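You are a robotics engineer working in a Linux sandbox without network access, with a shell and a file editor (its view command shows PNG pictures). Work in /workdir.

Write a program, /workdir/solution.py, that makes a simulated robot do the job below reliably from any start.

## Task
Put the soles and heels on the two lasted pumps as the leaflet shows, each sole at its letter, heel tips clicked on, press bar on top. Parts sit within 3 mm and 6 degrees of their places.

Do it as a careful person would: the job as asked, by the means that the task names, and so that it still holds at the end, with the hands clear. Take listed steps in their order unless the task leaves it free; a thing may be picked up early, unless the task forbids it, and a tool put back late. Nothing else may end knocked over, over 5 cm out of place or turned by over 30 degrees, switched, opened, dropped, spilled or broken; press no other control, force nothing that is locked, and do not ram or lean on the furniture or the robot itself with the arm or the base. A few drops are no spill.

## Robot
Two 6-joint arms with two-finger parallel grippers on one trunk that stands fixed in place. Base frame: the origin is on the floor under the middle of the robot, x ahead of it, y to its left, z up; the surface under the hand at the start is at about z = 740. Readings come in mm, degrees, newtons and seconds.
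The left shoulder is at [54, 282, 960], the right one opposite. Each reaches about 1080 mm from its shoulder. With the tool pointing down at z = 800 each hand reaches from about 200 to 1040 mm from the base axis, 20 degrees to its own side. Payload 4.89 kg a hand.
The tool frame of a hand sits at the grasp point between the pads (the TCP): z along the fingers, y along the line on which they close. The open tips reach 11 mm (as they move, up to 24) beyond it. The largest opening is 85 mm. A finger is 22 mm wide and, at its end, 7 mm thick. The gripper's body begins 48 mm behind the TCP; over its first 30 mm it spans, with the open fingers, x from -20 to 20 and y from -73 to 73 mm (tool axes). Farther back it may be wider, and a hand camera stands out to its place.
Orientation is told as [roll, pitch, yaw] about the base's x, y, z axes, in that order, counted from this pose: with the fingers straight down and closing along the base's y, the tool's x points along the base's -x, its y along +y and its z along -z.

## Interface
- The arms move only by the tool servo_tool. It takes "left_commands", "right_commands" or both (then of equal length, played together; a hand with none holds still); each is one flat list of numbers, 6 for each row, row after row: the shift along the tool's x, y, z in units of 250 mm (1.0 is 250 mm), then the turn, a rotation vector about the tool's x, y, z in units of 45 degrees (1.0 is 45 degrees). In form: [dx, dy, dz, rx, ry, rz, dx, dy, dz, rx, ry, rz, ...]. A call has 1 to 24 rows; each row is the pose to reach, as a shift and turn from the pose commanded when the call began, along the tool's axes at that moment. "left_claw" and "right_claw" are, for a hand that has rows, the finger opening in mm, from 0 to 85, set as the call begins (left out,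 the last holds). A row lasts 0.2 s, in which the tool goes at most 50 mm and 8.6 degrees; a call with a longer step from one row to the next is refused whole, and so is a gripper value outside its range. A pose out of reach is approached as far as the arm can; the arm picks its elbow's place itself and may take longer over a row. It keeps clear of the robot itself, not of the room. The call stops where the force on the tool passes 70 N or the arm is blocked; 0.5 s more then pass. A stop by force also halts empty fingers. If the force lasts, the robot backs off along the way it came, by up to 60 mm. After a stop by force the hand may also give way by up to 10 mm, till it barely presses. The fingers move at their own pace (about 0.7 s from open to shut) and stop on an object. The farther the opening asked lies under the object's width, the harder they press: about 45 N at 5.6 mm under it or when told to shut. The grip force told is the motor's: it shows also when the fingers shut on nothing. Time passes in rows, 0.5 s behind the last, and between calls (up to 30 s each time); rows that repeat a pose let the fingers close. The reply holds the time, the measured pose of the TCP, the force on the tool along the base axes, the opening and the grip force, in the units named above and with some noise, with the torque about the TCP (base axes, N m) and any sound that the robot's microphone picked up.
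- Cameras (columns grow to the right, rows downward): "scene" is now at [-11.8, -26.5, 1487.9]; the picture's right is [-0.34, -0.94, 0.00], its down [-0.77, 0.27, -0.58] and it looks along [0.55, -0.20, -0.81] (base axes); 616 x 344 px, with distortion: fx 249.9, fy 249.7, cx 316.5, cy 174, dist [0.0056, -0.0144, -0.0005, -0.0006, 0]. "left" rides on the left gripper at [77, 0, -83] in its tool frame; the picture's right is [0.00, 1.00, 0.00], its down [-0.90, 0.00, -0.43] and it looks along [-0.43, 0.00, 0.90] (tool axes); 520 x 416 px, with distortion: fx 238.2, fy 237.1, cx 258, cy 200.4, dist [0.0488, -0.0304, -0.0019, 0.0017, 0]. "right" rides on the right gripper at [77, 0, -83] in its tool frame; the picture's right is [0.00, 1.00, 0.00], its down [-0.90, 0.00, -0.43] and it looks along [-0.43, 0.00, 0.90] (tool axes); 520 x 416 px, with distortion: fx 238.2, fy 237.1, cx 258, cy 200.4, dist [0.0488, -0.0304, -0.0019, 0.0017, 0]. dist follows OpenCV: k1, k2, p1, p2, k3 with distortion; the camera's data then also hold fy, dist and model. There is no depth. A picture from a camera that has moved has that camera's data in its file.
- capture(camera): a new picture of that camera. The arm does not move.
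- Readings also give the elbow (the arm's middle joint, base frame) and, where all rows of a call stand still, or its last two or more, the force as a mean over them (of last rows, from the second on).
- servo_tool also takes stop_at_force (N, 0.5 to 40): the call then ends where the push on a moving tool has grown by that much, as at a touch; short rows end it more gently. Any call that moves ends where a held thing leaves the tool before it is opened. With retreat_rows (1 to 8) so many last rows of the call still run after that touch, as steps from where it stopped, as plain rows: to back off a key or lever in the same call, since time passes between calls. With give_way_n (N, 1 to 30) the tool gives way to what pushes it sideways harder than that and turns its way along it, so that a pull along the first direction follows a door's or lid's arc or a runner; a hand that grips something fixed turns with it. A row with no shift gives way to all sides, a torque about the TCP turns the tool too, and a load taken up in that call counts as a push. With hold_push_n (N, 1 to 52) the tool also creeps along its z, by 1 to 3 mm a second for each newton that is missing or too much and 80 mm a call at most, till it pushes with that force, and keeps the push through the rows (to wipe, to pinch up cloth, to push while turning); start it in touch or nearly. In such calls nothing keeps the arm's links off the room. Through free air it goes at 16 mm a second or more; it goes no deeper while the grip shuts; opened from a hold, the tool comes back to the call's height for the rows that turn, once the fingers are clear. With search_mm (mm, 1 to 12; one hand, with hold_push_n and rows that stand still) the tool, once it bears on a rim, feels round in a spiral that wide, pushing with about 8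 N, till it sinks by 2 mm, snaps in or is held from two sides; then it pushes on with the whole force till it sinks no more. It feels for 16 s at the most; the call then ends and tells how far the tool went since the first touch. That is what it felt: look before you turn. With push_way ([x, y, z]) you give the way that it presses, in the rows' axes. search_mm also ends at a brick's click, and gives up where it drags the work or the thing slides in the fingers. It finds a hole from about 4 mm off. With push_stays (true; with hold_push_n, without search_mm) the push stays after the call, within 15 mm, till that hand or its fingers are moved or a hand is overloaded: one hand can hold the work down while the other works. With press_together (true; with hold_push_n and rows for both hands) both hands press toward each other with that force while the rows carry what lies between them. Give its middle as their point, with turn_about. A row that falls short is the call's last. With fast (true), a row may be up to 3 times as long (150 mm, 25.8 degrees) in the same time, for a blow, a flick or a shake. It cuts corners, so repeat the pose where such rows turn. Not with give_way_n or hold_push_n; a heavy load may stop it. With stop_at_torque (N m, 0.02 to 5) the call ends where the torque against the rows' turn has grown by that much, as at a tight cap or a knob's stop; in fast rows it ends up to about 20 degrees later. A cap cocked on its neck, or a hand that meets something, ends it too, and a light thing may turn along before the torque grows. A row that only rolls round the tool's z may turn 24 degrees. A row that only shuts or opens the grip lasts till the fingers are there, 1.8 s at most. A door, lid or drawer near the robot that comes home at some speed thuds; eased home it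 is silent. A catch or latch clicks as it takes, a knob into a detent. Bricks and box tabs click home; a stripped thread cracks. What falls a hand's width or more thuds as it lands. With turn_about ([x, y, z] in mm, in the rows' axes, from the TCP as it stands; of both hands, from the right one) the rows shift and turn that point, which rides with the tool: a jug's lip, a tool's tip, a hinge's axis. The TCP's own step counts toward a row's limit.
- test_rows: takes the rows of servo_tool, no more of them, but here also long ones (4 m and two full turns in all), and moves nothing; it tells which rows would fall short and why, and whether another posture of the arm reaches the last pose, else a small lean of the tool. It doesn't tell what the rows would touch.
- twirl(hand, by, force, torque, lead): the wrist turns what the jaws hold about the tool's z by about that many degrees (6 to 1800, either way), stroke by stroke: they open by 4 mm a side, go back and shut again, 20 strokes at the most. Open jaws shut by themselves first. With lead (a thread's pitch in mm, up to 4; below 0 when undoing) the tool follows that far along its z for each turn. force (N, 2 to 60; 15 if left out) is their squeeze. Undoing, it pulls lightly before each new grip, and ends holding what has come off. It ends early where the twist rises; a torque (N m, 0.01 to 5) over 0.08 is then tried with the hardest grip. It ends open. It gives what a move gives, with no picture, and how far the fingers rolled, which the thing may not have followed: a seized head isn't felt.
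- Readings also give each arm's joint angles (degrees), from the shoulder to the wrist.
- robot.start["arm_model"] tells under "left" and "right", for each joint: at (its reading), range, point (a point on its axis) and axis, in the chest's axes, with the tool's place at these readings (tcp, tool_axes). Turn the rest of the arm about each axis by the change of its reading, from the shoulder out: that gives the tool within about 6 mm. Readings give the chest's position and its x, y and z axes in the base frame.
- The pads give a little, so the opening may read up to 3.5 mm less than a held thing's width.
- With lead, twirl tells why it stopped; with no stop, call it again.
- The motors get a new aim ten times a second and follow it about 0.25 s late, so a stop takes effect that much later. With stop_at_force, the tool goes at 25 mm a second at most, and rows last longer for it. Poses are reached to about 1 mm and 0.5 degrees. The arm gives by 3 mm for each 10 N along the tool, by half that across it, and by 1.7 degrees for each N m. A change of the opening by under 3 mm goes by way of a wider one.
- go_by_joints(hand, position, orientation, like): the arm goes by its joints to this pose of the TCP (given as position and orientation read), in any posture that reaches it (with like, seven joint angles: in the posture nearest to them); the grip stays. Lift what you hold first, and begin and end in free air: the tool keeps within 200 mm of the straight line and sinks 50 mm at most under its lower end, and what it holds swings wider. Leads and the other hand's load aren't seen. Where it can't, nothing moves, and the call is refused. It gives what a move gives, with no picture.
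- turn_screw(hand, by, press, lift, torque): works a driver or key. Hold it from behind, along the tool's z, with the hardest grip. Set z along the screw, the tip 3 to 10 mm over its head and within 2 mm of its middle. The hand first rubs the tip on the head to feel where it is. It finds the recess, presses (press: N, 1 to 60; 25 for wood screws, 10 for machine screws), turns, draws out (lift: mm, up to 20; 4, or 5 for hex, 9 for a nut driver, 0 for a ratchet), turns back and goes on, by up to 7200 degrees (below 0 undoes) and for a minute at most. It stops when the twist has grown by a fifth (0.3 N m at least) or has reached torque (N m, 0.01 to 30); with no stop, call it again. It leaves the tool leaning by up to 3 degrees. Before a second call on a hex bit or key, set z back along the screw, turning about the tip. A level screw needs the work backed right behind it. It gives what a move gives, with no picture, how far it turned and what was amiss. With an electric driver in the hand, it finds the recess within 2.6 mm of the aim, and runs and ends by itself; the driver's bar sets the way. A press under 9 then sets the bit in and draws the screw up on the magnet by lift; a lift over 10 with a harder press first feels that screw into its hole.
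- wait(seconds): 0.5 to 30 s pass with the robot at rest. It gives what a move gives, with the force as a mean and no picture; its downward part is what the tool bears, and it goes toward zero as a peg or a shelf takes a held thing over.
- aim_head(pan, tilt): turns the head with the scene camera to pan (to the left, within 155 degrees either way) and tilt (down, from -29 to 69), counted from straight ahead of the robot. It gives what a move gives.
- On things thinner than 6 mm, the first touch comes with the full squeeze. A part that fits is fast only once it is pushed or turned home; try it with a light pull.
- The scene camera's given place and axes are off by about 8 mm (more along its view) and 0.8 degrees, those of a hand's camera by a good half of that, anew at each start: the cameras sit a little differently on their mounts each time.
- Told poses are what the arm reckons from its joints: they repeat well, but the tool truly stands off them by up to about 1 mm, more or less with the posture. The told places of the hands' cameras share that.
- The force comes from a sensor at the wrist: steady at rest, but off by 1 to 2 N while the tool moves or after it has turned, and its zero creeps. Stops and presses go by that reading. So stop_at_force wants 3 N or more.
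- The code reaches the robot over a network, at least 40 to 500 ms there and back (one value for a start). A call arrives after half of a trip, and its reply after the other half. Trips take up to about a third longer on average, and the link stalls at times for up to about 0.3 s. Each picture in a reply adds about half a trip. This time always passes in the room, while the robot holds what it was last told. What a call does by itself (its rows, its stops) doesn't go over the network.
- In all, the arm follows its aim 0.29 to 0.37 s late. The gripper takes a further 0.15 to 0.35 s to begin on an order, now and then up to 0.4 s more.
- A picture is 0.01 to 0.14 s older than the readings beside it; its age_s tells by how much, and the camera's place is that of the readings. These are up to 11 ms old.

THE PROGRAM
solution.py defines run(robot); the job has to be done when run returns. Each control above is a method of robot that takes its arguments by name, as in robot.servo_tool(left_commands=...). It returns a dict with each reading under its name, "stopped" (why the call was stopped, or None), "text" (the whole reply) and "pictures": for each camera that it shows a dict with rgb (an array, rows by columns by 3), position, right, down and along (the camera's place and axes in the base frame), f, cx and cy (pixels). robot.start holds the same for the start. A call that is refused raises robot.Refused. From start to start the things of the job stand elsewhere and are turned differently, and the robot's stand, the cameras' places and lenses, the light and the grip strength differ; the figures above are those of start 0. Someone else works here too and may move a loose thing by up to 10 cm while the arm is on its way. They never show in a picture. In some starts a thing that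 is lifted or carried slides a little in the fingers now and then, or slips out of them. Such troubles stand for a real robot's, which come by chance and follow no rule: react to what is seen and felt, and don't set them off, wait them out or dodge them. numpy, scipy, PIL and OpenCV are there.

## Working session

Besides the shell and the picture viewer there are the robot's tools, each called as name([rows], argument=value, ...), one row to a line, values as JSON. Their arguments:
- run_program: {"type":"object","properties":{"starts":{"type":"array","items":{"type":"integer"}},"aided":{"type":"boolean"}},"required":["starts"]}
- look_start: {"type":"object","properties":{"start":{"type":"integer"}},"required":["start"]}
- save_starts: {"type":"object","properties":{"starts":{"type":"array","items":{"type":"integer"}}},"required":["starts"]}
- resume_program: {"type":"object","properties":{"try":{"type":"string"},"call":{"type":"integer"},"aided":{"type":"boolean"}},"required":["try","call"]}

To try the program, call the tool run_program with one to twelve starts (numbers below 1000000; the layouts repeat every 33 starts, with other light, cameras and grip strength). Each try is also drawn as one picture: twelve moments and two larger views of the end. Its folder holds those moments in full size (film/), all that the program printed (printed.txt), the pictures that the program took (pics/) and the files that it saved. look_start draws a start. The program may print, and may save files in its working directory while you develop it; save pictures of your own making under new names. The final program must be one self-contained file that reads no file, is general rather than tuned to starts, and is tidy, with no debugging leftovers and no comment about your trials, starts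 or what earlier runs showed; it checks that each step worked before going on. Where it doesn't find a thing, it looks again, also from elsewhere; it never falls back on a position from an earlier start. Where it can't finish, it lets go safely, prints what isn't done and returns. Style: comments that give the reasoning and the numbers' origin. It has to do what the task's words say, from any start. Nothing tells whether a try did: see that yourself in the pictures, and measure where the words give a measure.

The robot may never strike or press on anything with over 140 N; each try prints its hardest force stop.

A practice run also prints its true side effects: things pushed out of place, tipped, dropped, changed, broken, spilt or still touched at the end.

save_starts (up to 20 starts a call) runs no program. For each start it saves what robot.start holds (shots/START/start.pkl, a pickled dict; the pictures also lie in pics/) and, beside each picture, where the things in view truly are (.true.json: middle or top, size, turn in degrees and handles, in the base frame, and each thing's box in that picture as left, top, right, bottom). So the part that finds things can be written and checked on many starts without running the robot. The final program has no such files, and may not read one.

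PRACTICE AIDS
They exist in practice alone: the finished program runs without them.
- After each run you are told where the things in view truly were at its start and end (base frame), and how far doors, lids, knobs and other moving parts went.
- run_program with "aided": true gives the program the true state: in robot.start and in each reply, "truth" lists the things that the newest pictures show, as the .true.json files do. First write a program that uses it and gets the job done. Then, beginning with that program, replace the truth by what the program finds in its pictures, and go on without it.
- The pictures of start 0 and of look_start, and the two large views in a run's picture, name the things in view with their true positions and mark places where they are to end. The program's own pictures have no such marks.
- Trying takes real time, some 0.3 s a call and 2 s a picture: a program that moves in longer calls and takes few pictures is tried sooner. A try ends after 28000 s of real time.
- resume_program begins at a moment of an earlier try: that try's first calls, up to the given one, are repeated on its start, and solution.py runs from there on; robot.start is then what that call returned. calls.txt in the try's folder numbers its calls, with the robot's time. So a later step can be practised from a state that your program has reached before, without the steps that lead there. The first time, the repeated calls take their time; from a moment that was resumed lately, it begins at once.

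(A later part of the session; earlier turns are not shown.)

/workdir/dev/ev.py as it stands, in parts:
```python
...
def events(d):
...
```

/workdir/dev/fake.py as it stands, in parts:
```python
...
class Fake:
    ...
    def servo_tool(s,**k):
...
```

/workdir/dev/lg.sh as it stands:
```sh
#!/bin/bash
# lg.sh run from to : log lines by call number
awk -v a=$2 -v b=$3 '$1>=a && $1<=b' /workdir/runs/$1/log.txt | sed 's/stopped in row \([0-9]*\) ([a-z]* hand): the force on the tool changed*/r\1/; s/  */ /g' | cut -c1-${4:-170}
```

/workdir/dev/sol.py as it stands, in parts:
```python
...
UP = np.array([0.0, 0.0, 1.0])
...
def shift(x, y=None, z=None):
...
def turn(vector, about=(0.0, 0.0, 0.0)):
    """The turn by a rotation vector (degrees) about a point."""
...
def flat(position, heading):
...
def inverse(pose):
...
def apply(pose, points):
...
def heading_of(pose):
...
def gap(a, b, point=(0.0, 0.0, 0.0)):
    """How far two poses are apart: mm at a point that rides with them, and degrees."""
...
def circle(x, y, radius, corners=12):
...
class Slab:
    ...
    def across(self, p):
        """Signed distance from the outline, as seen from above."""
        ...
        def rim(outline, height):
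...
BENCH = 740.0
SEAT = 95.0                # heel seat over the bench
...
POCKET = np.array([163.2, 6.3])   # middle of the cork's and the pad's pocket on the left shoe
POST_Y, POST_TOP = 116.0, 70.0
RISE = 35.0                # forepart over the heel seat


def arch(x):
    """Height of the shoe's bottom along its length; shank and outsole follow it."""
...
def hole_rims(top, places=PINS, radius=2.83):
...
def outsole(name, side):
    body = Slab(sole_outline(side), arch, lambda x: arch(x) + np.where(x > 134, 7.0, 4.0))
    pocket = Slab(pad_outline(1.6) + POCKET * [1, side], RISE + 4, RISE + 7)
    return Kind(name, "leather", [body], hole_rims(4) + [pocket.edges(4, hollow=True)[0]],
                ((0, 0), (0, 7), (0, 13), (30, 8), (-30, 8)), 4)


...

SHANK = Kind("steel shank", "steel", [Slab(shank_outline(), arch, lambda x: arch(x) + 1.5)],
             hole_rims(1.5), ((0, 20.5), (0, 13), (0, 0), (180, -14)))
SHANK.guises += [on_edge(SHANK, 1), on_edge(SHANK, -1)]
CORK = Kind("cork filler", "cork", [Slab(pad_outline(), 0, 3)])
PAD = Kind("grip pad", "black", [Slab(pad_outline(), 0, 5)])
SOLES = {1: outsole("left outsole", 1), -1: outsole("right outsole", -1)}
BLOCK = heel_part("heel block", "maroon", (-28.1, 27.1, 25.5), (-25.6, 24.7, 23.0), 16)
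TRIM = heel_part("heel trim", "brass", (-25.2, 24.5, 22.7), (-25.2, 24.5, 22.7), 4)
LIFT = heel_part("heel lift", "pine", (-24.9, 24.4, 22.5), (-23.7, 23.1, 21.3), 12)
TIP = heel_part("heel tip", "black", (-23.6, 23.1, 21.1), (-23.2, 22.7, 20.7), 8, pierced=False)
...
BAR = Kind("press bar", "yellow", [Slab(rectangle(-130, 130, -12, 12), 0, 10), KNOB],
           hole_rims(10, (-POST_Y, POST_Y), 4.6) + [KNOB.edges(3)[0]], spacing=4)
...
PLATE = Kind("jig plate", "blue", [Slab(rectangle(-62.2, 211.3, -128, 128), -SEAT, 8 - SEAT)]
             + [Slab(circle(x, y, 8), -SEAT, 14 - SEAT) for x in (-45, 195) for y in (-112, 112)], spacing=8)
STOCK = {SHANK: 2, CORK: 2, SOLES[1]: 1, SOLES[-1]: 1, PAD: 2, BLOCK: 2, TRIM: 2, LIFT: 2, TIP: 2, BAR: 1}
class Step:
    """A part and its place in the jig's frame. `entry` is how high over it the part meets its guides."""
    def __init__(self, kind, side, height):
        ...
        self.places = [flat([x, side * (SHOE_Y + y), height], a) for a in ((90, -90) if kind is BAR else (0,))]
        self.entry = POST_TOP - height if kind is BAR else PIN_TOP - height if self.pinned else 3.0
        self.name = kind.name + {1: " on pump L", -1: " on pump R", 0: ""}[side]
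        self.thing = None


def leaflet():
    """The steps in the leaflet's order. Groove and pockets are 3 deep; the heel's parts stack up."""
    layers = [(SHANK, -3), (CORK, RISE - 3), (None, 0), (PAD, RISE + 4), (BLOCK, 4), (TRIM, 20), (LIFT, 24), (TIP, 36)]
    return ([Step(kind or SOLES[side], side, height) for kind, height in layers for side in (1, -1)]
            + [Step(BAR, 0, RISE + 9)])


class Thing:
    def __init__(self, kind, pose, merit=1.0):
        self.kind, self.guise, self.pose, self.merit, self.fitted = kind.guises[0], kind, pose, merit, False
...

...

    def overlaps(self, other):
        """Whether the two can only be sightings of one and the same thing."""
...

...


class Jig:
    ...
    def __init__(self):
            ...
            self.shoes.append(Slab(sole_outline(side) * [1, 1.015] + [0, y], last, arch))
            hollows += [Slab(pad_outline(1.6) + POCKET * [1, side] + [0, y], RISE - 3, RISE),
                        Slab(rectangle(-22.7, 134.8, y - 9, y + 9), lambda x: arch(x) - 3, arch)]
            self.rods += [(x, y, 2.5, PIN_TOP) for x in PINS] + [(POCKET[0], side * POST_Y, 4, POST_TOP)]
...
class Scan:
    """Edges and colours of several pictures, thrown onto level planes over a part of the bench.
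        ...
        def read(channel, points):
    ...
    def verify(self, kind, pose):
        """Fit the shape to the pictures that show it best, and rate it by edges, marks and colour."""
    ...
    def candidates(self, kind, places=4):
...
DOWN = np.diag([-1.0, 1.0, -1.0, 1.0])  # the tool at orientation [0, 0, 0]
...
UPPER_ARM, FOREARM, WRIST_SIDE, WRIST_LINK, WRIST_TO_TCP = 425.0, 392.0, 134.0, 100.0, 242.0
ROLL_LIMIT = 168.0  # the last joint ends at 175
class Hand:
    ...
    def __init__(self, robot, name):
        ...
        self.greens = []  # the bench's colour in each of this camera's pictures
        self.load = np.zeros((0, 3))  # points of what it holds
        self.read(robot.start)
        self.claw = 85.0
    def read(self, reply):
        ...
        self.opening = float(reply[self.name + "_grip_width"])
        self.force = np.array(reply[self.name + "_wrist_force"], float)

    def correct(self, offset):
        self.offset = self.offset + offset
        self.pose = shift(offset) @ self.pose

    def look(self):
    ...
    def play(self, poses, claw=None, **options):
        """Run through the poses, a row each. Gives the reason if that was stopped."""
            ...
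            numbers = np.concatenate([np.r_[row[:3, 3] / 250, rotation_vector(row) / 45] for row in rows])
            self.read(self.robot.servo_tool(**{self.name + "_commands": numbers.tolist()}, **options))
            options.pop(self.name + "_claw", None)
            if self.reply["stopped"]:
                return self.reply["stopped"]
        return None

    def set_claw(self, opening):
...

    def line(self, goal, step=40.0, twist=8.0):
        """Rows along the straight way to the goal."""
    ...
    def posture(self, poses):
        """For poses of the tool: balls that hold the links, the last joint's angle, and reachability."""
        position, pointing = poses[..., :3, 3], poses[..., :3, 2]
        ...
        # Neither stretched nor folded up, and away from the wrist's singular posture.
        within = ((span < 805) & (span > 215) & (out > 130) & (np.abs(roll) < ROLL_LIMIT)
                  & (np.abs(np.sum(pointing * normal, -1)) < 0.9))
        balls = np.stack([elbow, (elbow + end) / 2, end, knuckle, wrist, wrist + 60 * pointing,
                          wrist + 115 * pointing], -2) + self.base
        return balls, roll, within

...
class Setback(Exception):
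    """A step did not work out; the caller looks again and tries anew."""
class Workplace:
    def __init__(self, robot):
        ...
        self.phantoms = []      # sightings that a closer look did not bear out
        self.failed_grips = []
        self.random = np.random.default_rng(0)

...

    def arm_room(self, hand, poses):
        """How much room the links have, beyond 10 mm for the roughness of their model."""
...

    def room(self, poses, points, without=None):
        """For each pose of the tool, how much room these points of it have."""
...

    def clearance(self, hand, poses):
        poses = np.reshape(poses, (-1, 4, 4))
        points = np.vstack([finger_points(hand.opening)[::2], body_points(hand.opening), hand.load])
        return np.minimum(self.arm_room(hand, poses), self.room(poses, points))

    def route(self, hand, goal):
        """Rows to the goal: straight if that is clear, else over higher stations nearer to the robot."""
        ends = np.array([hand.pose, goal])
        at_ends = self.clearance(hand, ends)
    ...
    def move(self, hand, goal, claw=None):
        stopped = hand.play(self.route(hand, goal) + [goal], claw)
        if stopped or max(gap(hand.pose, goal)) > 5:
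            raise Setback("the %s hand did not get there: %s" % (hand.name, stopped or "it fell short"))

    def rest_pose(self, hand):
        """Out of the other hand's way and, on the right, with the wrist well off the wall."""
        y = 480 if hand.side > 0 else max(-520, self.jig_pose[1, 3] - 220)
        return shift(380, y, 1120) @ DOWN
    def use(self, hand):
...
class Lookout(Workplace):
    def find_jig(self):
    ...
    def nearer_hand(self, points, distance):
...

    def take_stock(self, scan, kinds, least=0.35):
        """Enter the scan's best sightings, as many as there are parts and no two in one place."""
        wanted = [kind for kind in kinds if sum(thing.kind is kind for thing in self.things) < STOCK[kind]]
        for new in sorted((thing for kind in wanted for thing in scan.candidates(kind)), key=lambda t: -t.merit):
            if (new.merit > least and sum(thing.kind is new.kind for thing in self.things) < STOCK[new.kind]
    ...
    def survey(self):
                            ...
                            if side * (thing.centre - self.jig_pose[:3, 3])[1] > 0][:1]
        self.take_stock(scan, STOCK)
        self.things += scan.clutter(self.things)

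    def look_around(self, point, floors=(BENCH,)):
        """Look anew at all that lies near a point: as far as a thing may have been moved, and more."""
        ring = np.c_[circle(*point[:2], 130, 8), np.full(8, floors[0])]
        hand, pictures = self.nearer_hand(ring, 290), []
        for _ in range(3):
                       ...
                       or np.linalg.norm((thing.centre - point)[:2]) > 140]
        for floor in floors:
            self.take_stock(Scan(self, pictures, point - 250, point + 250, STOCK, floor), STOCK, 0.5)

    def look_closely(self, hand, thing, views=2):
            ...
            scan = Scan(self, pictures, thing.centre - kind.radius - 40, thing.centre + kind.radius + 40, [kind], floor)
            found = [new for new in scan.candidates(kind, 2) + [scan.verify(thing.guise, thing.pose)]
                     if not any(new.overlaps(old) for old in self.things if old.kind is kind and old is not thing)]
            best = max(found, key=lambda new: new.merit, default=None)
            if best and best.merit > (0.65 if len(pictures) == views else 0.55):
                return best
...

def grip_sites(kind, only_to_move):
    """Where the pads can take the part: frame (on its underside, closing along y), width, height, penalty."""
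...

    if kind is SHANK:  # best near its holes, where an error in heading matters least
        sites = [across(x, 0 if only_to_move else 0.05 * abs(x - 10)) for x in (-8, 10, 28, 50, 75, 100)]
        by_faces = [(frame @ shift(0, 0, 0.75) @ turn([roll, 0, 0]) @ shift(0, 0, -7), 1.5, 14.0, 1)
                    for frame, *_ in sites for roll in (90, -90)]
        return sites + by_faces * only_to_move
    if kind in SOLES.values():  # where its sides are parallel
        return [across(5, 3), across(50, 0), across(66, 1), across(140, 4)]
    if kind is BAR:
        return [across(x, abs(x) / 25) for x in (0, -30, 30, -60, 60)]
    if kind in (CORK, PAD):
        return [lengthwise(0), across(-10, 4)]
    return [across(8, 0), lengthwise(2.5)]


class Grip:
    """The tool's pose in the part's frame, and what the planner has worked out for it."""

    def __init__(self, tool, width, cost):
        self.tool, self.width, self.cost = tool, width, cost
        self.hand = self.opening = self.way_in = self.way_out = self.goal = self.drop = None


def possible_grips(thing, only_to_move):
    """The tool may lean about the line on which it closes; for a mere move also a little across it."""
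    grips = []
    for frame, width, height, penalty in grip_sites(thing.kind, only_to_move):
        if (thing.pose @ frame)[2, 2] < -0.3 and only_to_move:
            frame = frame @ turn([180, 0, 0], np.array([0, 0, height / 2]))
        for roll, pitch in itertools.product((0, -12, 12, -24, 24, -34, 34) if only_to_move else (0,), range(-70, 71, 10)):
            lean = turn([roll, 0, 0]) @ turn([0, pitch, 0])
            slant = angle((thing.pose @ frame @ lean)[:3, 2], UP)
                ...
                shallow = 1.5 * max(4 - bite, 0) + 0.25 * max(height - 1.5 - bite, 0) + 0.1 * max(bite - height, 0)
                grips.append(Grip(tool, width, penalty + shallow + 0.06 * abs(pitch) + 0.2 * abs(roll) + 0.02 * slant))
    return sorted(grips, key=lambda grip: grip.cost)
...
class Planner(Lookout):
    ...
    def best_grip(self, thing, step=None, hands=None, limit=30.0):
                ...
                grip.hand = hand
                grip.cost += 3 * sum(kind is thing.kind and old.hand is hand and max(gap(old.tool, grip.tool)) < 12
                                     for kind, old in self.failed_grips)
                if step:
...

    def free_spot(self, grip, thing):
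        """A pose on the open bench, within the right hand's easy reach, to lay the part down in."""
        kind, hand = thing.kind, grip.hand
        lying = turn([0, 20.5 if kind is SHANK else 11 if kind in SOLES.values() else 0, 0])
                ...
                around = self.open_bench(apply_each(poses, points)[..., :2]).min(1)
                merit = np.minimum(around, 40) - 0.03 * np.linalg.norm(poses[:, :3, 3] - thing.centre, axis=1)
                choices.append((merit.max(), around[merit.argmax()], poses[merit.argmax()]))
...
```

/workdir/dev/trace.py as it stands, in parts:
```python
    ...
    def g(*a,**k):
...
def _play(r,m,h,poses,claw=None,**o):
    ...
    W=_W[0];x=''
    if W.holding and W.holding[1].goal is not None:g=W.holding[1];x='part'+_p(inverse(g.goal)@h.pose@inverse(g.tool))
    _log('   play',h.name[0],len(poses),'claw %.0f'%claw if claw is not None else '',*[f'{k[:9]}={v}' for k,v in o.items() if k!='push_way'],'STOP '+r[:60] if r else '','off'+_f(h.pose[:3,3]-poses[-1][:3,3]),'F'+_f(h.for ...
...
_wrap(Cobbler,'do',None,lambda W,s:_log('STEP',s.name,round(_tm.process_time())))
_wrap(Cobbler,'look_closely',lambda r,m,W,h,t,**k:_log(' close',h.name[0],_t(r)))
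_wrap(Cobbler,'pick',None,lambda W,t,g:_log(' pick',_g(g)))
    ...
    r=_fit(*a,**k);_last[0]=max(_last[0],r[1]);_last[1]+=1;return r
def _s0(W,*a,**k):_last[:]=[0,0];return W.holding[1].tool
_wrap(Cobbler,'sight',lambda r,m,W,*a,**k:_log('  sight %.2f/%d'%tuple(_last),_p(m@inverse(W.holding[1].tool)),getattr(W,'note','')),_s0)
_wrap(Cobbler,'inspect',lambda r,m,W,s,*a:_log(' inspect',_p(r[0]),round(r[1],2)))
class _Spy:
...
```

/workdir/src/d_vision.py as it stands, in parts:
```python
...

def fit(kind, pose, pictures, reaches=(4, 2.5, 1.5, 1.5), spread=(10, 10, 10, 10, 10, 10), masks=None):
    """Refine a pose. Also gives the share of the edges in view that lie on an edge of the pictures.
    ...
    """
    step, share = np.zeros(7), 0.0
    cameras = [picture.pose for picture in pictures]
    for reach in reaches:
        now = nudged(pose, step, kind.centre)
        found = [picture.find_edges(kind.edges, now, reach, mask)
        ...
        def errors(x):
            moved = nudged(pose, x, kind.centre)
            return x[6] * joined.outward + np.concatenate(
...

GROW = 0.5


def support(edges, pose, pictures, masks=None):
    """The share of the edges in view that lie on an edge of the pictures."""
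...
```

```bash
cd /workdir && cat > dev/ed.py <<'E'
def sub(p,*pairs):
    p='/workdir/'+p;s=open(p).read()
    for a,b in zip(pairs[::2],pairs[1::2]):
        assert a in s,(p,a)
        s=s.replace(a,b)
    open(p,'w').write(s)
def between(p,a,b,new):
    p='/workdir/'+p;s=open(p).read();i=s.index(a);j=s.index(b,i+1) if b else len(s)
    open(p,'w').write(s[:i]+new+s[j:])
E
cd dev; python3 - <<'E'
from ed import *
sub('src/c_work.py',
'RISE = 35.0                # forepart over the heel seat\n','RISE = 35.0                # forepart over the heel seat\nRECESS = 2.5               # depth of the shank\'s groove and of both pockets\nSTEEL, LEATHER = 2.0, 3.5  # thickness of shank and outsole\n',
'np.where(x > 134, 7.0, 4.0))','LEATHER + RECESS * (x > 134))',
'RISE + 4, RISE + 7)','RISE + LEATHER, RISE + LEATHER + RECESS)',
'hole_rims(4) +','hole_rims(LEATHER) +',
'arch(x) + 1.5)','arch(x) + STEEL)','hole_rims(1.5)','hole_rims(STEEL)',
'RISE - 3, RISE)','RISE - RECESS, RISE)','arch(x) - 3, arch','arch(x) - RECESS, arch',
'if self.pinned else 3.0','if self.pinned else RECESS')
between('src/c_work.py','def leaflet','class Thing','''def leaflet():
    """The steps in the leaflet's order, with each part's height over the heel seat."""
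    layers = [(SHANK, -RECESS), (CORK, RISE - RECESS), (None, 0), (PAD, RISE + LEATHER),
              (BLOCK, LEATHER), (TRIM, LEATHER + 16), (LIFT, LEATHER + 20), (TIP, LEATHER + 32)]
    return ([Step(kind or SOLES[side], side, height) for kind, height in layers for side in (1, -1)]
            + [Step(BAR, 0, RISE + LEATHER + 5)])


''')
sub('src/c_work.py','        self.thing = None\n','        self.thing = self.goal = None  # once it has been put on\n')
sub('src/d_vision.py',
'''spread=(10, 10, 10, 10, 10, 10), masks=None):''','''spread=(10,) * 6, masks=None, pivot=None):''',
'''    step, share = np.zeros(7), 0.0
''','''    step, share, pivot = np.zeros(7), 0.0, kind.centre if pivot is None else pivot
''','nudged(pose, step, kind.centre)','nudged(pose, step, pivot)','nudged(pose, x, kind.centre)','nudged(pose, x, pivot)',
'GROW = 0.5\n\n\n','','GROW]','0.7]')
sub('src/i_grip.py','shift(0, 0, 0.75) @ turn([roll, 0, 0]) @ shift(0, 0, -7), 1.5, 14.0, 1)','shift(0, 0, STEEL / 2) @ turn([roll, 0, 0]) @ shift(0, 0, -7), STEEL, 14.0, 1)')
between('src/i_grip.py','def grip_sites','    if kind is SHANK:  # best','''def across(kind, x):
    """A site where the pads can take the part: its frame (on the underside, closing along y), width and height."""
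    body, y = kind.body, kind.skin[np.abs(kind.skin[:, 0] - x) < 11, 1]
    slope = np.degrees(np.arctan2(body.bottom(x + 5) - body.bottom(x - 5), 10))
    return (shift(x, (y.min() + y.max()) / 2, body.bottom(x)) @ turn([0, -slope, 0]), np.ptp(y),
            float(body.top(x) - body.bottom(x)))


def lengthwise(kind):
    return flat([kind.centre[0], 0, 0], 90), kind.body.high[0] - kind.body.low[0], kind.body.high[2]


def grip_sites(kind, only_to_move):
    """The sites worth trying, each with a penalty."""
''')
between('src/i_grip.py','    if kind is SHANK:  # best','def possible_grips','''    if kind is SHANK:  # best near its holes, where an error in heading matters least
        sites = [(across(kind, x), 0 if only_to_move else 0.05 * abs(x - 10)) for x in (-8, 10, 28, 50, 75, 100)]
        by_faces = [((frame @ shift(0, 0, STEEL / 2) @ turn([roll, 0, 0]) @ shift(0, 0, -7), STEEL, 14.0), 1)
                    for (frame, _, _), _ in sites for roll in (90, -90)]
        return sites + by_faces * only_to_move
    if kind in SOLES.values():  # where its sides are parallel
        return [(across(kind, x), penalty) for x, penalty in ((5, 3), (50, 0), (66, 1), (140, 4))]
    if kind is BAR:  # it is heavy, and would tip in the fingers
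        return [(across(kind, x), abs(x) / 12) for x in (0, -30, 30, -60, 60)]
    if kind in (CORK, PAD):
        return [(lengthwise(kind), 0), (across(kind, -10), 4)]
    return [(across(kind, 8), 0), (lengthwise(kind), 2.5)]


class Grip:
    """The tool's pose in the part's frame, and what the planner has worked out for it."""

    def __init__(self, kind, tool, width, cost):
        self.kind, self.tool, self.width, self.cost = kind, tool, width, cost
        self.hand = self.opening = self.way_in = self.way_out = self.goal = self.drop = None

    def over(self, height):
        """The tool's pose that holds the part so high over its goal."""
        return shift(height * UP) @ self.goal @ self.tool

    def height(self):
        return (self.hand.pose @ inverse(self.tool))[2, 3] - self.goal[2, 3]


''')
sub('src/i_grip.py','for frame, width, height, penalty in grip_sites','for (frame, width, height), penalty in grip_sites',
'''grips.append(Grip(tool, width, penalty + shallow + 0.06 * abs(pitch) + 0.2 * abs(roll) + 0.02 * slant))''',
'''cost = penalty + shallow + 0.06 * abs(pitch) + 0.2 * abs(roll) + 0.02 * slant
                grips.append(Grip(thing.kind, tool, width, cost))''',
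'''3 * sum(kind is thing.kind and old.hand is hand and max(gap(old.tool, grip.tool)) < 12
                                     for kind, old in self.failed_grips)''','''3 * sum(old.kind is grip.kind and old.hand is hand and max(gap(old.tool, grip.tool)) < 12
                                     for old in self.failed_grips)''')
# arm
sub('src/f_arm.py',
'''        self.load = np.zeros((0, 3))  # points of what it holds
''','''        self.grip = None  # while it holds something
        self.shunned = []  # places of the wrist that the arm failed to reach
        self.events = []  # sounds, and reasons for stops
''',
'''        self.force = np.array(reply[self.name + "_wrist_force"], float)
''','''        self.force = np.array(reply[self.name + "_wrist_force"], float)
        self.events += [str(reply[key]) for key in ("heard", "stopped") if reply.get(key)]

    def noticed(self, *words):
        return any(word in event for word in words for event in self.events)
''',
'''            self.read(self.robot.servo_tool(**{self.name + "_commands": numbers.tolist()}, **options))
''','''            try:
                self.read(self.robot.servo_tool(**{self.name + "_commands": numbers.tolist()}, **options))
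            except self.robot.Refused as refusal:
                return str(refusal)
''',
'''        within = ((span < 805) & (span > 215) & (out > 130) & (np.abs(roll) < ROLL_LIMIT)
                  & (np.abs(np.sum(pointing * normal, -1)) < 0.9))
''','''        leeway = np.min([805 - span, span - 215, out - 130, 2 * (ROLL_LIMIT - np.abs(roll)),
                         200 * (0.9 - np.abs(np.sum(pointing * normal, -1)))], 0)
''','return balls, roll, within','return balls, roll, leeway',"the last joint's angle, and reachability.","the last joint's angle, and the leeway left.",
'''    def line(self''','''    def feel(self, goal, force, step=1.5):
        """Go slowly toward the goal, till something pushes back. Says whether that happened."""
        return bool(self.play(self.line(goal, step), stop_at_force=force))

    def line(self''')
between('src/g_world.py','    def arm_room','    def room(','''    def link_room(self, hand, poses):
        """How much room the links have, beyond 10 mm for the roughness of their model."""
        balls, _, leeway = hand.posture(poses)
        other = self.other(hand)
        parked = self.rest_pose(other)
        others = np.vstack([other.posture(parked)[0], apply(parked, [0, 0, -60]), other.base])
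        apart = np.linalg.norm(balls[..., None, :] - others, axis=-1) - np.r_[other.BALL_RADII + 50, 160, 200]
        room = (np.minimum(self.distance(balls, reach=90), apart.min(-1)) - hand.BALL_RADII - 10).min(-1)
        return np.where(leeway > 0, room, np.minimum(room, leeway))

    def arm_room(self, hand, poses):
        """The same for choosing where to go, which also leaves out what the arm has failed to reach."""
        room = self.link_room(hand, poses)
        for wrist in hand.shunned:
            room[np.linalg.norm(poses[:, :3, 3] - WRIST_TO_TCP * poses[:, :3, 2] - wrist, axis=1) < 60] = -1
        return room

''')
between('src/g_world.py','    def clearance','    def route','''    def clearance(self, hand, poses):
        poses = np.reshape(poses, (-1, 4, 4))
        points = [finger_points(hand.opening)[::2], body_points(hand.opening)]
        if hand.grip:
            points.append(apply(inverse(hand.grip.tool), hand.grip.kind.skin))
        return np.minimum(self.link_room(hand, poses), self.room(poses, np.vstack(points)))

''')
sub('src/g_world.py','''        if stopped or max(gap(hand.pose, goal)) > 5:
''','''        if stopped or max(gap(hand.pose, goal)) > 5:
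            if not stopped:
                hand.shunned.append(apply(goal, -WRIST_TO_TCP * UP))
''','y = 480 if hand.side > 0','y = 600 if hand.side > 0')
sub('src/h_look.py','''            found = [new for new in scan.candidates(kind, 2) + [scan.verify(thing.guise, thing.pose)]
                     if not any(new.overlaps(old) for old in self.things if old.kind is kind and old is not thing)]
            best = max(found, key=lambda new: new.merit, default=None)
''','''            expected = scan.verify(thing.guise, thing.pose)
            found = [new for new in scan.candidates(kind, 2) + [expected]
                     if not any(new.overlaps(old) for old in self.things if old.kind is kind and old is not thing)]
            best = max(found, key=lambda new: new.merit + 0.03 * (new is expected), default=None)
''','''    def look_around(self, point, floors=(BENCH,)):
        """Look anew at all that lies near a point: as far as a thing may have been moved, and more."""
        ring = np.c_[circle(*point[:2], 130, 8), np.full(8, floors[0])]
''','''    def look_around(self, point):
        """Look anew at all that lies near a point: as far as a thing may have been moved, and more."""
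        ring = np.c_[circle(*point[:2], 130, 8), np.full(8, BENCH)]
''','''        for floor in floors:
            self.take_stock(Scan(self, pictures, point - 250, point + 250, STOCK, floor), STOCK, 0.5)
''','''        scans = [Scan(self, pictures, point - 250, point + 250, STOCK)]
        if PLATE.body.across(apply(inverse(self.jig_pose), point)) < 40:  # it may lie on the shoes
            scans += [Scan(self, pictures, point - 150, point + 150, STOCK, BENCH + SEAT + height)
                      for height in (-24, -3, 18, 39)]
        self.take_stock(scans, 0.5)
''','def take_stock(self, scan, kinds, least=0.35)','def take_stock(self, scans, least=0.35)',"Enter the scan's best","Enter the scans' best",
'[kind for kind in kinds if sum','[kind for kind in STOCK if sum',
'''        for new in sorted((thing for kind in wanted for thing in scan.candidates(kind)), key=lambda t: -t.merit):''',
'''        found = [thing for scan in scans for kind in wanted for thing in scan.candidates(kind)]
        for new in sorted(found, key=lambda thing: -thing.merit):''','self.take_stock(scan, STOCK)','self.take_stock([scan])')
E
cd ..; rm src/j_job.py; cat > src/j_handle.py <<'E'
# ------------------------------------------------------------------------------------------------
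# Taking, holding and laying down a part
# ------------------------------------------------------------------------------------------------

class Handler(Planner):
    def confirm(self, hand, thing):
        new = self.look_closely(hand, thing)
        self.things.remove(thing)
        if new is None:
            self.phantoms.append(thing)
            self.look_around(thing.centre)
            raise Setback("the %s is not where it was seen" % thing.kind.name)
        self.things.append(new)
        return new

    def neighbour(self, thing, points, reach):
        """The loose part, other than this one, that is nearest to the points, if it is within reach."""
        others = [(other.distance(points).min(), other) for other in self.things
                  if other.kind in STOCK and not other.fitted and other is not thing]
        return min(others + [(reach, None)], key=lambda other: other[0])[1]

    def plan(self, thing, step):
        """A grip that puts the part on or, if there is no good one, a grip to move it to open bench."""
        grip = step and self.best_grip(thing, step)
        if not grip or grip.cost > 10:
            grip = self.best_grip(thing, limit=grip.cost - 7 if grip else 40) or grip
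        return grip

    def take(self, thing, step, depth=0):
        """Take the part, or else what is in its way. Gives the grip; it has a goal if it is for the step.

        The hand that will take it looks at it first, since the two arms' errors differ.
        """
        face = apply(thing.pose, thing.kind.face)
        blocker = self.neighbour(thing, np.vstack([face + height * UP for height in (2, 4, 6)]), 0)
        looked = []
        while not blocker or depth > 1:
            grip = self.plan(thing, step)
            hand = grip.hand if grip else self.nearer_hand(apply(thing.pose, thing.kind.skin), 200)
            if hand not in looked:
                thing = self.confirm(hand, thing)
                looked.append(hand)
            elif grip:
                self.pick(thing, grip)
                return grip
            else:
                blocker = self.neighbour(thing, apply(thing.pose, thing.kind.skin), 35)
                if not blocker or depth > 1:
                    raise Setback("the fingers can't get at the " + thing.kind.name)
        return self.take(blocker, None, depth + 1)

    def pick(self, thing, grip):
        hand, pose, name = grip.hand, thing.pose @ grip.tool, thing.kind.name
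        above = shift(grip.way_in) @ pose
        self.use(hand)
        self.move(hand, above, grip.opening)
        if not any(max(gap(thing.pose, doubted)) < 3 for doubted in self.doubted):
            picture = hand.look()
            seen, share = fit(thing.guise, thing.pose, [picture], spread=(0.5, 0.5, 0.5, 1, 1, 1))
            if share < 0.3 or gap(seen, thing.pose, thing.kind.centre)[0] > 2.5:
                self.doubted.append(thing.pose)  # if a new look finds it there again, this view is just poor
                raise Setback("the %s seems to have been moved" % name)
        self.failed_grips.append(grip)
        if (hand.feel(shift(grip.way_in / 6) @ pose, 6, 4) or hand.feel(pose, 6)) and gap(hand.pose, pose)[0] > 2:
            hand.play(hand.line(above))
            raise Setback("the fingers met something over the " + name)
        hand.events.clear()
        hand.set_claw(grip.width - 10)
        if not -4.5 < hand.opening - grip.width < 3 or hand.noticed("left the tool"):
            hand.set_claw(grip.opening)
            hand.play(hand.line(above))
            raise Setback("the fingers did not close on the %s as they should" % name)
        self.things.remove(thing)
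        hand.grip = grip
        hand.play([*along(hand.pose, grip.way_out[:1], 4), *along(hand.pose, grip.way_out, 15)[1:]])
        self.sight(grip)
        self.failed_grips.pop()

    @staticmethod
    def lost(grip):
        return grip.hand.opening < grip.width - 6 or grip.hand.noticed("left the tool")

    def sight(self, grip):
        """See how the part sits in the fingers. Says whether it has slid by more than a trifle.

        One picture hardly tells the distance, so the part is taken to have moved as little as explains it.
        """
        if self.lost(grip):
            raise Setback("the %s slipped out" % grip.kind.name)
        picture, tips = grip.hand.look(), UP * finger_reach(grip.width)
        best = -1, None
        for slide, pitch in itertools.product((0, -4, 4, -9, 9), (0, -10, 10, -22, 22)):
            guess = shift(slide, 0, 0) @ turn([0, pitch, 0], tips) @ inverse(grip.tool)
            pose, share = fit(grip.kind, picture.tool @ guess, [picture], (6, 4, 2.5, 1.5, 1.5),
                              (0.6, 0.6, 0.6, 2, 2, 2), pivot=apply(grip.tool, tips))
            best = max(best, (share - 0.12 * bool(slide or pitch), pose), key=lambda trial: trial[0])
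            if best[0] > 0.65:
                break
        if best[0] < 0.35:
            raise Setback("the %s is not to be made out in the fingers" % grip.kind.name)
        before, grip.tool = grip.tool, inverse(best[1]) @ picture.tool
        distance, degrees = gap(inverse(before), inverse(grip.tool))
        return distance > 2 or degrees > 4

    @staticmethod
    def let_go(grip):
        hand = grip.hand
        hand.set_claw(max(grip.width, hand.opening) + 8)
        hand.grip = None
        hand.play([shift(height * UP) @ hand.pose for height in (2, 6, 14, 30, 45)])

    def lay_down(self, grip):
        grip.goal = self.free_spot(grip)
        self.move(grip.hand, grip.over(30))
        if not grip.hand.feel(grip.over(6), 5, 4):
            grip.hand.feel(grip.over(0), 5)
        self.let_go(grip)
        self.things.append(Thing(grip.kind, grip.goal))

    def free_hands(self):
        """Lay down what a hand still holds, and look for what it has lost."""
        for hand in self.hands:
            if hand.grip and not self.lost(hand.grip):
                self.lay_down(hand.grip)
            if hand.grip:
                point, hand.grip = apply(hand.pose @ inverse(hand.grip.tool), hand.grip.kind.centre), None
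                hand.play(hand.line(shift(30 * UP) @ hand.pose))
                self.look_around(point)


E
cat > src/k_job.py <<'E'
# ------------------------------------------------------------------------------------------------
# The job
# ------------------------------------------------------------------------------------------------

class Cobbler(Handler):
    def line_up(self, grip, step, height):
        """Hold the part over its place, as it now sits in the fingers."""
        for _ in range(3):
            grip.hand.play(grip.hand.line(grip.over(height), 20) + [grip.over(height)])
            if not self.sight(grip):
                return
            if self.check_place(grip, step) > 15:
                raise Setback("the %s has slid too far in the fingers" % grip.kind.name)

    def lower(self, grip, step):
        """Bring the part down over its pins or into its pocket. Says whether it got there."""
        hand = grip.hand

        def sink(height, force, stride):
            hand.feel(shift((height - grip.height()) * UP) @ hand.pose, force, stride)
            return grip.height() < max(height + 1.2, grip.drop + 2.5) or hand.noticed("snap", "click", "left the tool")

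        hand.play(hand.line(grip.over(max(step.entry, grip.drop) + 4), 4))
        if not step.pinned:
            return sink(grip.drop - 2, 4, 1) or grip.height() < grip.drop + 5
        entered = sink(max(step.entry - 8, -2), 6, 1.2)
        if entered and step.entry > 12 and not self.lost(grip):
            if self.sight(grip):  # a thin part that misses the pins just tips in the fingers
                return False
            entered = sink(grip.drop + 3, 8, 2.5) and sink(grip.drop - 3, 5, 1.2)
        if not entered:
            hand.push(7, search_mm=3)
        return entered or sink(grip.drop - 3, 6, 1.5)

    def put_on(self, grip, step):
        hand = grip.hand
        self.move(hand, grip.over(step.entry + 30))
        self.sight(grip)
        for _ in range(3):
            self.line_up(grip, step, max(step.entry, grip.drop) + 10)
            if self.lower(grip, step):
                break
            hand.play(hand.line(shift((step.entry + 12 - grip.height()) * UP) @ hand.pose, 5))
        else:
            raise Setback("the %s doesn't go on" % step.kind.name)
        if step.kind is TIP and not hand.noticed("snap", "click") and not self.lost(grip):
            hand.push(14)  # it would slide in the fingers at a little over 20 N
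        self.let_go(grip)
        step.goal, step.hand, step.thing = grip.goal, hand, Thing(step.kind, grip.goal)
        step.thing.fitted = True
        self.things.append(step.thing)

    def reach_down(self, step, frame, opening):
        """Bring the open fingers over a site on the work. Gives the pose with their tips on it."""
        hand = step.hand
        poses = [step.goal @ frame @ shift(UP * finger_reach(opening)) @ DOWN @ turn([0, 0, flip]) for flip in (0, 180)]
        pose = max(poses, key=lambda pose: min(self.arm_room(hand, pose[None])[0],
                                               self.room(pose[None], body_points(opening))[0], 10))
        self.use(hand)
        self.move(hand, shift((step.entry + 25) * UP) @ pose, opening)
        return pose

    def square_up(self, step):
        """Centre a part that may rest on its recess's rim: the fingers close to its width, just over the rim."""
        kind, hand = step.kind, step.hand
        sites = ([across(kind, -10), lengthwise(kind)] if not step.pinned
                 else [across(kind, 105 if kind is SHANK else 140)])
        for frame, width, _ in sites:
            lift = (0 if kind in SOLES.values() else RECESS) + 0.7 + finger_reach(width) - finger_reach(width + 14)
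            pose = self.reach_down(step, frame @ shift(lift * UP), width + 14)
            above = hand.pose
            if not (hand.feel(shift(7 * UP) @ pose, 5, 4) or hand.feel(pose, 5)):
                hand.set_claw(width + 0.3)
                hand.set_claw(width + 10)
            hand.play(hand.line(above, 15))

    def press(self, step, force):
        """Press the part down with the fingertips, which stand on both sides of the pins."""
        kind, hand = step.kind, step.hand
        top = shift(UP * kind.slabs[-1].top(np.zeros(1)))
        pose = self.reach_down(step, top, 0 if kind in (BAR, TIP) else 14)
        above = hand.pose
        if not hand.feel(shift(5 * UP) @ pose, 5, 3):
            hand.feel(shift(-2 * UP) @ pose, 5)
        hand.push(force)
        hand.play(hand.line(above, 15))

    def inspect(self, step):
        """Measure the part. Gives its pose in its place's frame."""
        new = self.look_closely(step.hand, step.thing)
        self.things.remove(step.thing)
        step.thing = new
        if new is None:
            self.look_around(apply(step.goal, step.kind.centre))
            raise Setback("the %s is not at its place" % step.kind.name)
        new.fitted = True
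        self.things.append(new)
        return inverse(step.goal) @ new.pose

    def settle(self, step):
        """See that the part sits right, and help it if it doesn't."""
        kind, hand = step.kind, step.hand
        for force in (25, 45, None):
            off = self.inspect(step)
            distance, degrees = gap(off, np.eye(4), kind.centre)
            aside = np.linalg.norm((apply(off, kind.skin) - kind.skin)[:, :2], axis=1).max()
            high = (apply(off, kind.centre) - kind.centre)[2] > 1.3 or degrees > 3.5
            loose = kind is TIP and not hand.noticed("snap", "click")
            if force is None or distance > 9 or degrees > 20:
                break
            if kind in (SHANK, CORK, PAD) and (aside > 1.5 or high) or kind in SOLES.values() and aside > 2.5:
                self.square_up(step)
            elif loose or high:
                self.press(step, force if kind is TIP else 12)
            else:
                break
        if distance > 3 or degrees > 6 or loose:
            step.thing.fitted, step.thing = False, None
            raise Setback("it has not clicked on" if loose else "it is %.1f mm and %.1f degrees off" % (distance, degrees))

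    def locate(self, step):
        """The loose part for this step. Of twins, the one that lies more to the shoe's side."""
        if not self.loose(step.kind):
            self.survey()
        if not self.loose(step.kind):
            raise Setback("no %s is to be seen" % step.kind.name)
        return max(self.loose(step.kind), key=lambda thing: step.side * thing.centre[1])

    def do(self, step):
        for _ in range(10):
            try:
                self.free_hands()
                if not step.thing:
                    grip = self.take(self.locate(step), step)
                    if grip.goal is None:
                        continue
                    self.put_on(grip, step)
                self.settle(step)
                return True
            except Setback as trouble:
                print("%s: %s" % (step.name, trouble))
        return False

    def work(self):
        steps = leaflet()
        self.find_jig()
        self.survey()
        for step in steps:
            if step.kind is PAD:  # its pocket is in the outsole, which has some play on the pins
                sole = next(thing for thing in self.things if thing.kind is SOLES[step.side])
                lying = inverse(self.jig_pose) @ sole.pose
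                pocket = apply(lying, np.r_[POCKET * [1, step.side], RISE + LEATHER])
                step.places = [flat([*pocket[:2], RISE + LEATHER], heading_of(lying))]
            if not self.do(step):
                break
        for hand in self.hands:
            self.use(hand)


def run(robot):
    Cobbler(robot).work()
E
cd dev; python3 - <<'E'
from ed import *
sub('src/c_work.py','self.thing = self.goal = None','self.thing = self.goal = self.hand = None')
sub('src/g_world.py','''        self.failed_grips = []
''','''        self.doubted = []       # poses of parts that the last look before gripping did not bear out
        self.failed_grips = []
''')
sub('src/f_arm.py','''    def line(self''','''    def push(self, force, **options):
        self.play([self.pose] * 4, hold_push_n=force, push_way=(-UP @ self.pose[:3, :3]).tolist(), **options)

    def line(self''')
sub('src/i_grip.py','def free_spot(self, grip, thing)','def free_spot(self, grip)','kind, hand = thing.kind, grip.hand','kind, hand = grip.kind, grip.hand','poses[:, :3, 3] - thing.centre, axis=1)','poses[:, :3, 3] - hand.pose[:3, 3], axis=1)')
sub('dev/trace.py',"if W.holding and W.holding[1].goal is not None:g=W.holding[1];","if h.grip and h.grip.goal is not None:g=h.grip;",
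"def _s0(W,*a,**k):_last[:]=[0,0];return W.holding[1].tool","def _s0(W,g):_last[:]=[0,0];return g.tool",
"lambda r,m,W,*a,**k:_log('  sight %.2f/%d'%tuple(_last),_p(m@inverse(W.holding[1].tool)),getattr(W,'note',''))","lambda r,m,W,g:_log('  sight %.2f/%d'%tuple(_last),_p(m@inverse(g.tool)),'SLID' if r else '',_tr(g.kind,g.hand.pose@inverse(g.tool)))",
"_log(' inspect',_p(r[0]),round(r[1],2)))","_log(' inspect',_p(shift(-s.kind.centre)@r@shift(s.kind.centre)),round(s.thing.merit,2),_tr(s.kind,s.goal)))\nfor _n in('square_up','press','lay_down'):_wrap(Cobbler,_n,None,lambda W,*a,_n=_n:_log(' '+_n.upper()))",
"_log(' close',h.name[0],_t(r)))","None if t.fitted else _log(' close',h.name[0],_t(r),_tr(r.kind,r.pose) if r else ''))",
"_W=[]\n","""_W=[]
def _tr(k,T):
    c=apply(T,k.centre+([0,0,12.5] if k is BAR else 0));ts=[t for t in (_REC[-1][2].get('truth') or []) if t['name']==k.name]
    if not ts:return ''
    t=min(ts,key=lambda t:np.linalg.norm(t['centre']-c))
    if np.linalg.norm(t['centre']-c)>60:return ''
    return 'true'+_f(t['centre']-c)+'y%.0f t%s'%((t['yaw']+(0 if k is BAR else 90)-heading_of(T)+180)%360-180,t.get('tilt'))
""")
E
cd ..; ./build.sh dev/trace.py; python3 -m pyflakes dev/sol.py 2>/dev/null | head; python3 -c "import sys;sys.path.insert(0,'dev');import sol"
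```

```text
(no output)
```

run_program(starts=[36,35,40], aided=true)

```text
start 36: the program ran to its end; ended at 884 s after 499 calls; force stops 0; side effects: none; picture: runs/016_start36/film.png
truly, at the start (base frame, mm): steel shank middle [434.0, -73.0, 752.0], turned 80.0 degrees; cork filler middle [697.0, 59.0, 755.0], turned -88.0 degrees; left outsole middle [648.0, -19.0, 774.0], turned -88.0 degrees; grip pad middle [775.0, 61.0, 756.0], turned -88.0 degrees; heel block middle [353.0, 154.0, 748.0], turned -148.0 degrees; heel trim middle [602.0, 135.0, 756.0], turned -88.0 degrees; heel lift middle [766.0, 227.0, 746.0], turned -134.0 degrees; steel shank middle [669.0, -556.0, 761.0], turned 92.0 degrees; cork filler middle [702.0, -498.0, 755.0], turned -89.0 degrees; right outsole middle [650.0, -422.0, 774.0], turned -89.0 degrees; grip pad middle [780.0, -497.0, 756.0], turned -89.0 degrees; heel block middle [481.0, -588.0, 752.0], turned -15.0 degrees; heel trim middle [611.0, -578.0, 756.0], turned -89.0 degrees; heel lift middle [691.0, -663.0, 746.0], turned -22.0 degrees; press bar middle [402.0, -326.0, 758.0], turned -75.0 degrees; heel tip middle [770.0, 139.0, 758.0], turned -88.0 degrees
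truly, at the end (base frame, mm): left outsole middle [682.0, -157.0, 855.0], turned -90.0 degrees; grip pad middle [750.0, -158.0, 876.0], turned -91.0 degrees; heel block middle [586.0, -164.0, 846.0], turned -90.0 degrees; heel trim middle [586.0, -164.0, 856.0], turned -90.0 degrees; heel lift middle [587.0, -164.0, 864.0], turned -90.0 degrees; right outsole middle [682.0, -283.0, 855.0], turned -90.0 degrees; grip pad middle [751.0, -283.0, 876.0], turned -90.0 degrees; heel block middle [586.0, -276.0, 846.0], turned -90.0 degrees; heel trim middle [587.0, -276.0, 856.0], turned -89.0 degrees; heel lift middle [587.0, -276.0, 864.0], turned -90.0 degrees; press bar middle [751.0, -221.0, 897.0], turned -90.0 degrees; heel tip middle [587.0, -164.0, 874.0], turned -90.0 degrees; heel tip middle [587.0, -276.0, 874.0], turned -90.0 degrees; black polish tin middle [513.0, 385.0, 751.0], turned -90.0 degrees

start 35: the program ran to its end; ended at 968 s after 584 calls; force stops 0; side effects: none; picture: runs/016_start35/film.png
truly, at the start (base frame, mm): steel shank middle [587.0, -268.0, 752.0], turned -85.0 degrees; cork filler middle [798.0, -80.0, 755.0], turned -89.0 degrees; left outsole middle [589.0, -100.0, 750.0], turned -94.0 degrees; grip pad middle [876.0, -78.0, 756.0], turned -89.0 degrees; heel block middle [778.0, 21.0, 754.0], turned -14.0 degrees; heel trim middle [704.0, -4.0, 756.0], turned -89.0 degrees; heel lift middle [479.0, 25.0, 746.0], turned 45.0 degrees; steel shank middle [509.0, -453.0, 752.0], turned -3.0 degrees; cork filler middle [672.0, -701.0, 755.0], turned -89.0 degrees; right outsole middle [523.0, -691.0, 771.0], turned -98.0 degrees; grip pad middle [750.0, -699.0, 756.0], turned -89.0 degrees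; heel block middle [443.0, -800.0, 752.0], turned 75.0 degrees; heel trim middle [580.0, -780.0, 756.0], turned -89.0 degrees; heel lift middle [852.0, -693.0, 746.0], turned 154.0 degrees; press bar middle [426.0, -385.0, 758.0], turned 101.0 degrees; heel tip middle [872.0, 0.0, 758.0], turned -89.0 degrees
truly, at the end (base frame, mm): steel shank middle [637.0, -363.0, 850.0], turned -90.0 degrees; left outsole middle [682.0, -357.0, 855.0], turned -90.0 degrees; grip pad middle [750.0, -358.0, 876.0], turned -90.0 degrees; heel block middle [586.0, -364.0, 846.0], turned -90.0 degrees; heel trim middle [587.0, -364.0, 856.0], turned -90.0 degrees; heel lift middle [587.0, -364.0, 864.0], turned -90.0 degrees; steel shank middle [637.0, -476.0, 850.0], turned -90.0 degrees; right outsole middle [682.0, -483.0, 855.0], turned -90.0 degrees; grip pad middle [751.0, -483.0, 876.0], turned -91.0 degrees; heel block middle [586.0, -475.0, 846.0], turned -90.0 degrees; heel trim middle [587.0, -475.0, 856.0], turned -90.0 degrees; heel lift middle [586.0, -476.0, 864.0], turned -90.0 degrees; press bar middle [751.0, -420.0, 897.0], turned -90.0 degrees; heel tip middle [587.0, -364.0, 874.0], turned -90.0 degrees; heel tip middle [587.0, -476.0, 874.0], turned -90.0 degrees
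steel shank on pump L: the fingers did not close on the steel shank as they should
heel trim on pump L: the heel trim slipped out
press bar: the press bar slipped out

start 40: the program ran to its end; ended at 338 s after 201 calls; force stops 0; side effects: none; picture: runs/016_start40/film.png
truly, at the start (base frame, mm): steel shank middle [430.0, -35.0, 752.0], turned -141.0 degrees; cork filler middle [693.0, 19.0, 755.0], turned -90.0 degrees; left outsole middle [591.0, 17.0, 755.0], turned 26.0 degrees; grip pad middle [771.0, 19.0, 756.0], turned -90.0 degrees; heel block middle [458.0, 79.0, 752.0], turned 162.0 degrees; heel trim middle [601.0, 97.0, 756.0], turned -90.0 degrees; heel lift middle [898.0, -18.0, 746.0], turned -57.0 degrees; steel shank middle [404.0, -379.0, 752.0], turned 38.0 degrees; cork filler middle [688.0, -556.0, 755.0], turned -92.0 degrees; right outsole middle [598.0, -470.0, 774.0], turned -91.0 degrees; grip pad middle [766.0, -559.0, 756.0], turned -92.0 degrees; heel block middle [407.0, -598.0, 748.0], turned 16.0 degrees; heel trim middle [593.0, -631.0, 756.0], turned -92.0 degrees; heel lift middle [908.0, -565.0, 746.0], turned -162.0 degrees; press bar middle [481.0, -270.0, 758.0], turned -90.0 degrees; heel tip middle [769.0, 97.0, 758.0], turned -90.0 degrees
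truly, at the end (base frame, mm): steel shank middle [637.0, -214.0, 850.0], turned -90.0 degrees; cork filler middle [753.0, -208.0, 871.0], turned -90.0 degrees; left outsole middle [591.0, 17.0, 755.0], turned 26.0 degrees; grip pad middle [771.0, 19.0, 756.0], turned -90.0 degrees; heel block middle [458.0, 79.0, 752.0], turned 162.0 degrees; heel trim middle [601.0, 97.0, 756.0], turned -90.0 degrees; heel lift middle [898.0, -18.0, 746.0], turned -57.0 degrees; steel shank middle [637.0, -326.0, 850.0], turned -90.0 degrees; cork filler middle [688.0, -556.0, 755.0], turned -92.0 degrees; right outsole middle [598.0, -470.0, 774.0], turned -91.0 degrees; grip pad middle [766.0, -559.0, 756.0], turned -92.0 degrees; heel block middle [407.0, -598.0, 748.0], turned 16.0 degrees; heel trim middle [593.0, -631.0, 756.0], turned -92.0 degrees; heel lift middle [908.0, -565.0, 746.0], turned -162.0 degrees; press bar middle [481.0, -270.0, 758.0], turned -90.0 degrees; heel tip middle [769.0, 97.0, 758.0], turned -90.0 degrees
cork filler on pump L: it is 3.2 mm and 3.8 degrees off
cork filler on pump L: the fingers can't get at the cork filler
cork filler on pump L: the fingers can't get at the cork filler
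cork filler on pump L: the fingers can't get at the cork filler
cork filler on pump L: the fingers can't get at the cork filler
cork filler on pump L: the fingers can't get at the cork filler
cork filler on pump L: the fingers can't get at the cork filler
cork filler on pump L: the fingers can't get at the cork filler
cork filler on pump L: the fingers can't get at the cork filler
cork filler on pump L: the fingers can't get at the cork filler
```

```bash
cd /workdir && cat > dev/sum.py <<'E'
"""sum.py runprefix : only the noteworthy log lines"""
import sys,glob,re
for d in sorted(glob.glob(f'/workdir/runs/{sys.argv[1]}*')):
    L=open(d+'/log.txt').read().split('\n');out=[];step='';last=None
    for i,l in enumerate(L):
        w=l.split()
        if len(w)<2:continue
        if w[1]=='STEP':step=' '.join(w[2:-1]).replace(' on pump','').split(' ',1)[1];continue
        if w[1] in('PRINT','SQUARE_UP','PRESS','LAY_DOWN') or 'SLID' in l or 'hold_push' in l or not w[0].isdigit():
            t=re.sub(r'\s+',' ',l)
            if w[1]=='PRINT':t=w[0]+' '+t.split(': ',1)[-1][:60]
            if 'hold_push' in l:t=w[0]+(' SEARCH' if 'search' in l else ' PUSH')
            if 'SLID' in l:t=w[0]+' SLID'
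            key=(step,t.split(' ',1)[-1])
            if key==last:out[-1]+='+'
            else:out.append((f'[{step}] ' if not last or last[0]!=step else '')+t)
            last=key
    print(d.split('/')[-1],'last:',step,'|','; '.join(out)[-1500:])
E
python3 dev/sum.py 016; dev/lg.sh 016_start40 108 165 | grep -v "f=6"
```

```text
016_start35 last: bar | [shank L] 63 the fingers did not close on the steel shank as they should; [outsole L] 178 SLID; [outsole R] 205 SLID; [pad L] 245 SQUARE_UP; [pad R] 286 SQUARE_UP; [trim L] 369 the heel trim slipped out; [bar] 547 the press bar slipped out
016_start36 last: bar | 
016_start40 last: filler L | [filler L] 130 SQUARE_UP+; 164 it is 3.2 mm and 3.8 degrees off; 168 the fingers can't get at the cork filler++++++++
110 close r cork filler 0.90(693 19 755)h-0 t0 true(-0.1 -0.4 -0.5)y0 t0
110 pick r c4.2 tip(0.0 0.0 -1.5) z(0.00 0.00 -1.00) x(-0.0 -1.0 0.0) w46/62 drop 4.0 out(0 0 8)
115 play r 1 claw 36 off(0.0 0.0 0.1) F(-0.1 -0.2 0.2) w 46.0 
117 sight 0.89/1 (0.3 0.1 0.1)(-0.5 -1.4 0.7) true(-0.4 -0.6 0.7)y0 t2
119 sight 0.92/1 (-0.0 0.1 0.1)(-0.3 -0.2 0.1) true(0.0 0.4 0.1)y-0 t1
121 sight 0.92/1 (-0.1 0.0 0.0)(0.0 0.2 0.0) true(-0.0 0.1 -0.2)y-0 t1
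123 play r 6 stop_at_f=4 STOP r6 off(-0.1 -0.2 3.0) F(0.4 0.3 0.9) w 46.0 part(0.7 -0.1 5.0)(0.2 -0.2 0.1)
124 play r 1 claw 54 off(0.0 0.0 0.0) F(-0.1 0.0 0.2) w 54.0 part(0.7 -0.1 5.0)(0.2 -0.2 0.1)
130 inspect (1.8 -0.4 1.4)(-0.3 -3.7 -0.4) 0.93 true(1.6 -0.6 1.3)y0 t4
130 SQUARE_UP
132 play r 5 stop_at_f=5 off(0.3 0.4 0.7) F(-0.3 0.1 0.3) w 54.3 
133 play r 6 stop_at_f=5 off(-0.2 -0.4 -0.5) F(0.3 -0.1 -0.2) w 54.3 
134 play r 1 claw 40 off(0.0 -0.1 0.0) F(0.6 -0.2 -0.7) w 40.4 
135 play r 1 claw 50 off(0.0 0.1 0.0) F(0.3 0.0 -0.1) w 50.4 
138 play r 6 stop_at_f=5 off(0.3 -0.2 0.0) F(0.5 -0.4 0.4) w 60.5 
139 play r 5 stop_at_f=5 off(-0.3 0.5 0.1) F(0.2 0.5 -0.1) w 60.5 
140 play r 1 claw 46 off(0.3 -0.2 1.0) F(0.4 0.3 1.9) w 46.4 
141 play r 1 claw 56 off(-0.2 -0.2 -1.2) F(0.0 0.4 -0.2) w 56.4 
147 inspect (2.3 -0.1 1.4)(0.1 -4.0 -0.3) 0.96 true(2.6 -0.6 1.3)y0 t4
147 SQUARE_UP
149 play r 5 stop_at_f=5 off(0.5 -0.0 0.5) F(-0.1 0.2 -0.3) w 54.3 
150 play r 5 stop_at_f=5 off(-0.2 -0.0 -0.0) F(-0.1 -0.2 0.0) w 54.3 
151 play r 1 claw 40 off(-0.1 0.0 0.0) F(-0.4 -0.1 -0.1) w 40.4 
152 play r 1 claw 50 off(0.0 0.0 0.0) F(0.0 -0.3 -0.1) w 50.4 
155 play r 6 stop_at_f=5 off(0.1 0.1 0.2) F(0.2 0.1 0.1) w 60.5 
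156 play r 5 stop_at_f=5 off(-0.4 -0.0 -0.6) F(0.3 -0.2 0.1) w 60.5 
157 play r 1 claw 46 off(0.5 -0.2 2.1) F(0.1 0.4 3.2) w 46.4 
158 play r 1 claw 56 off(-0.1 0.1 -1.6) F(0.4 -0.2 -0.2) w 56.4 
164 inspect (2.9 -0.1 1.2)(-0.0 -3.8 -0.2) 0.9 true(2.6 -0.6 1.3)y0 t4
164 PRINT cork filler on pump L: it is 3.2 mm and 3.8 degrees off
```

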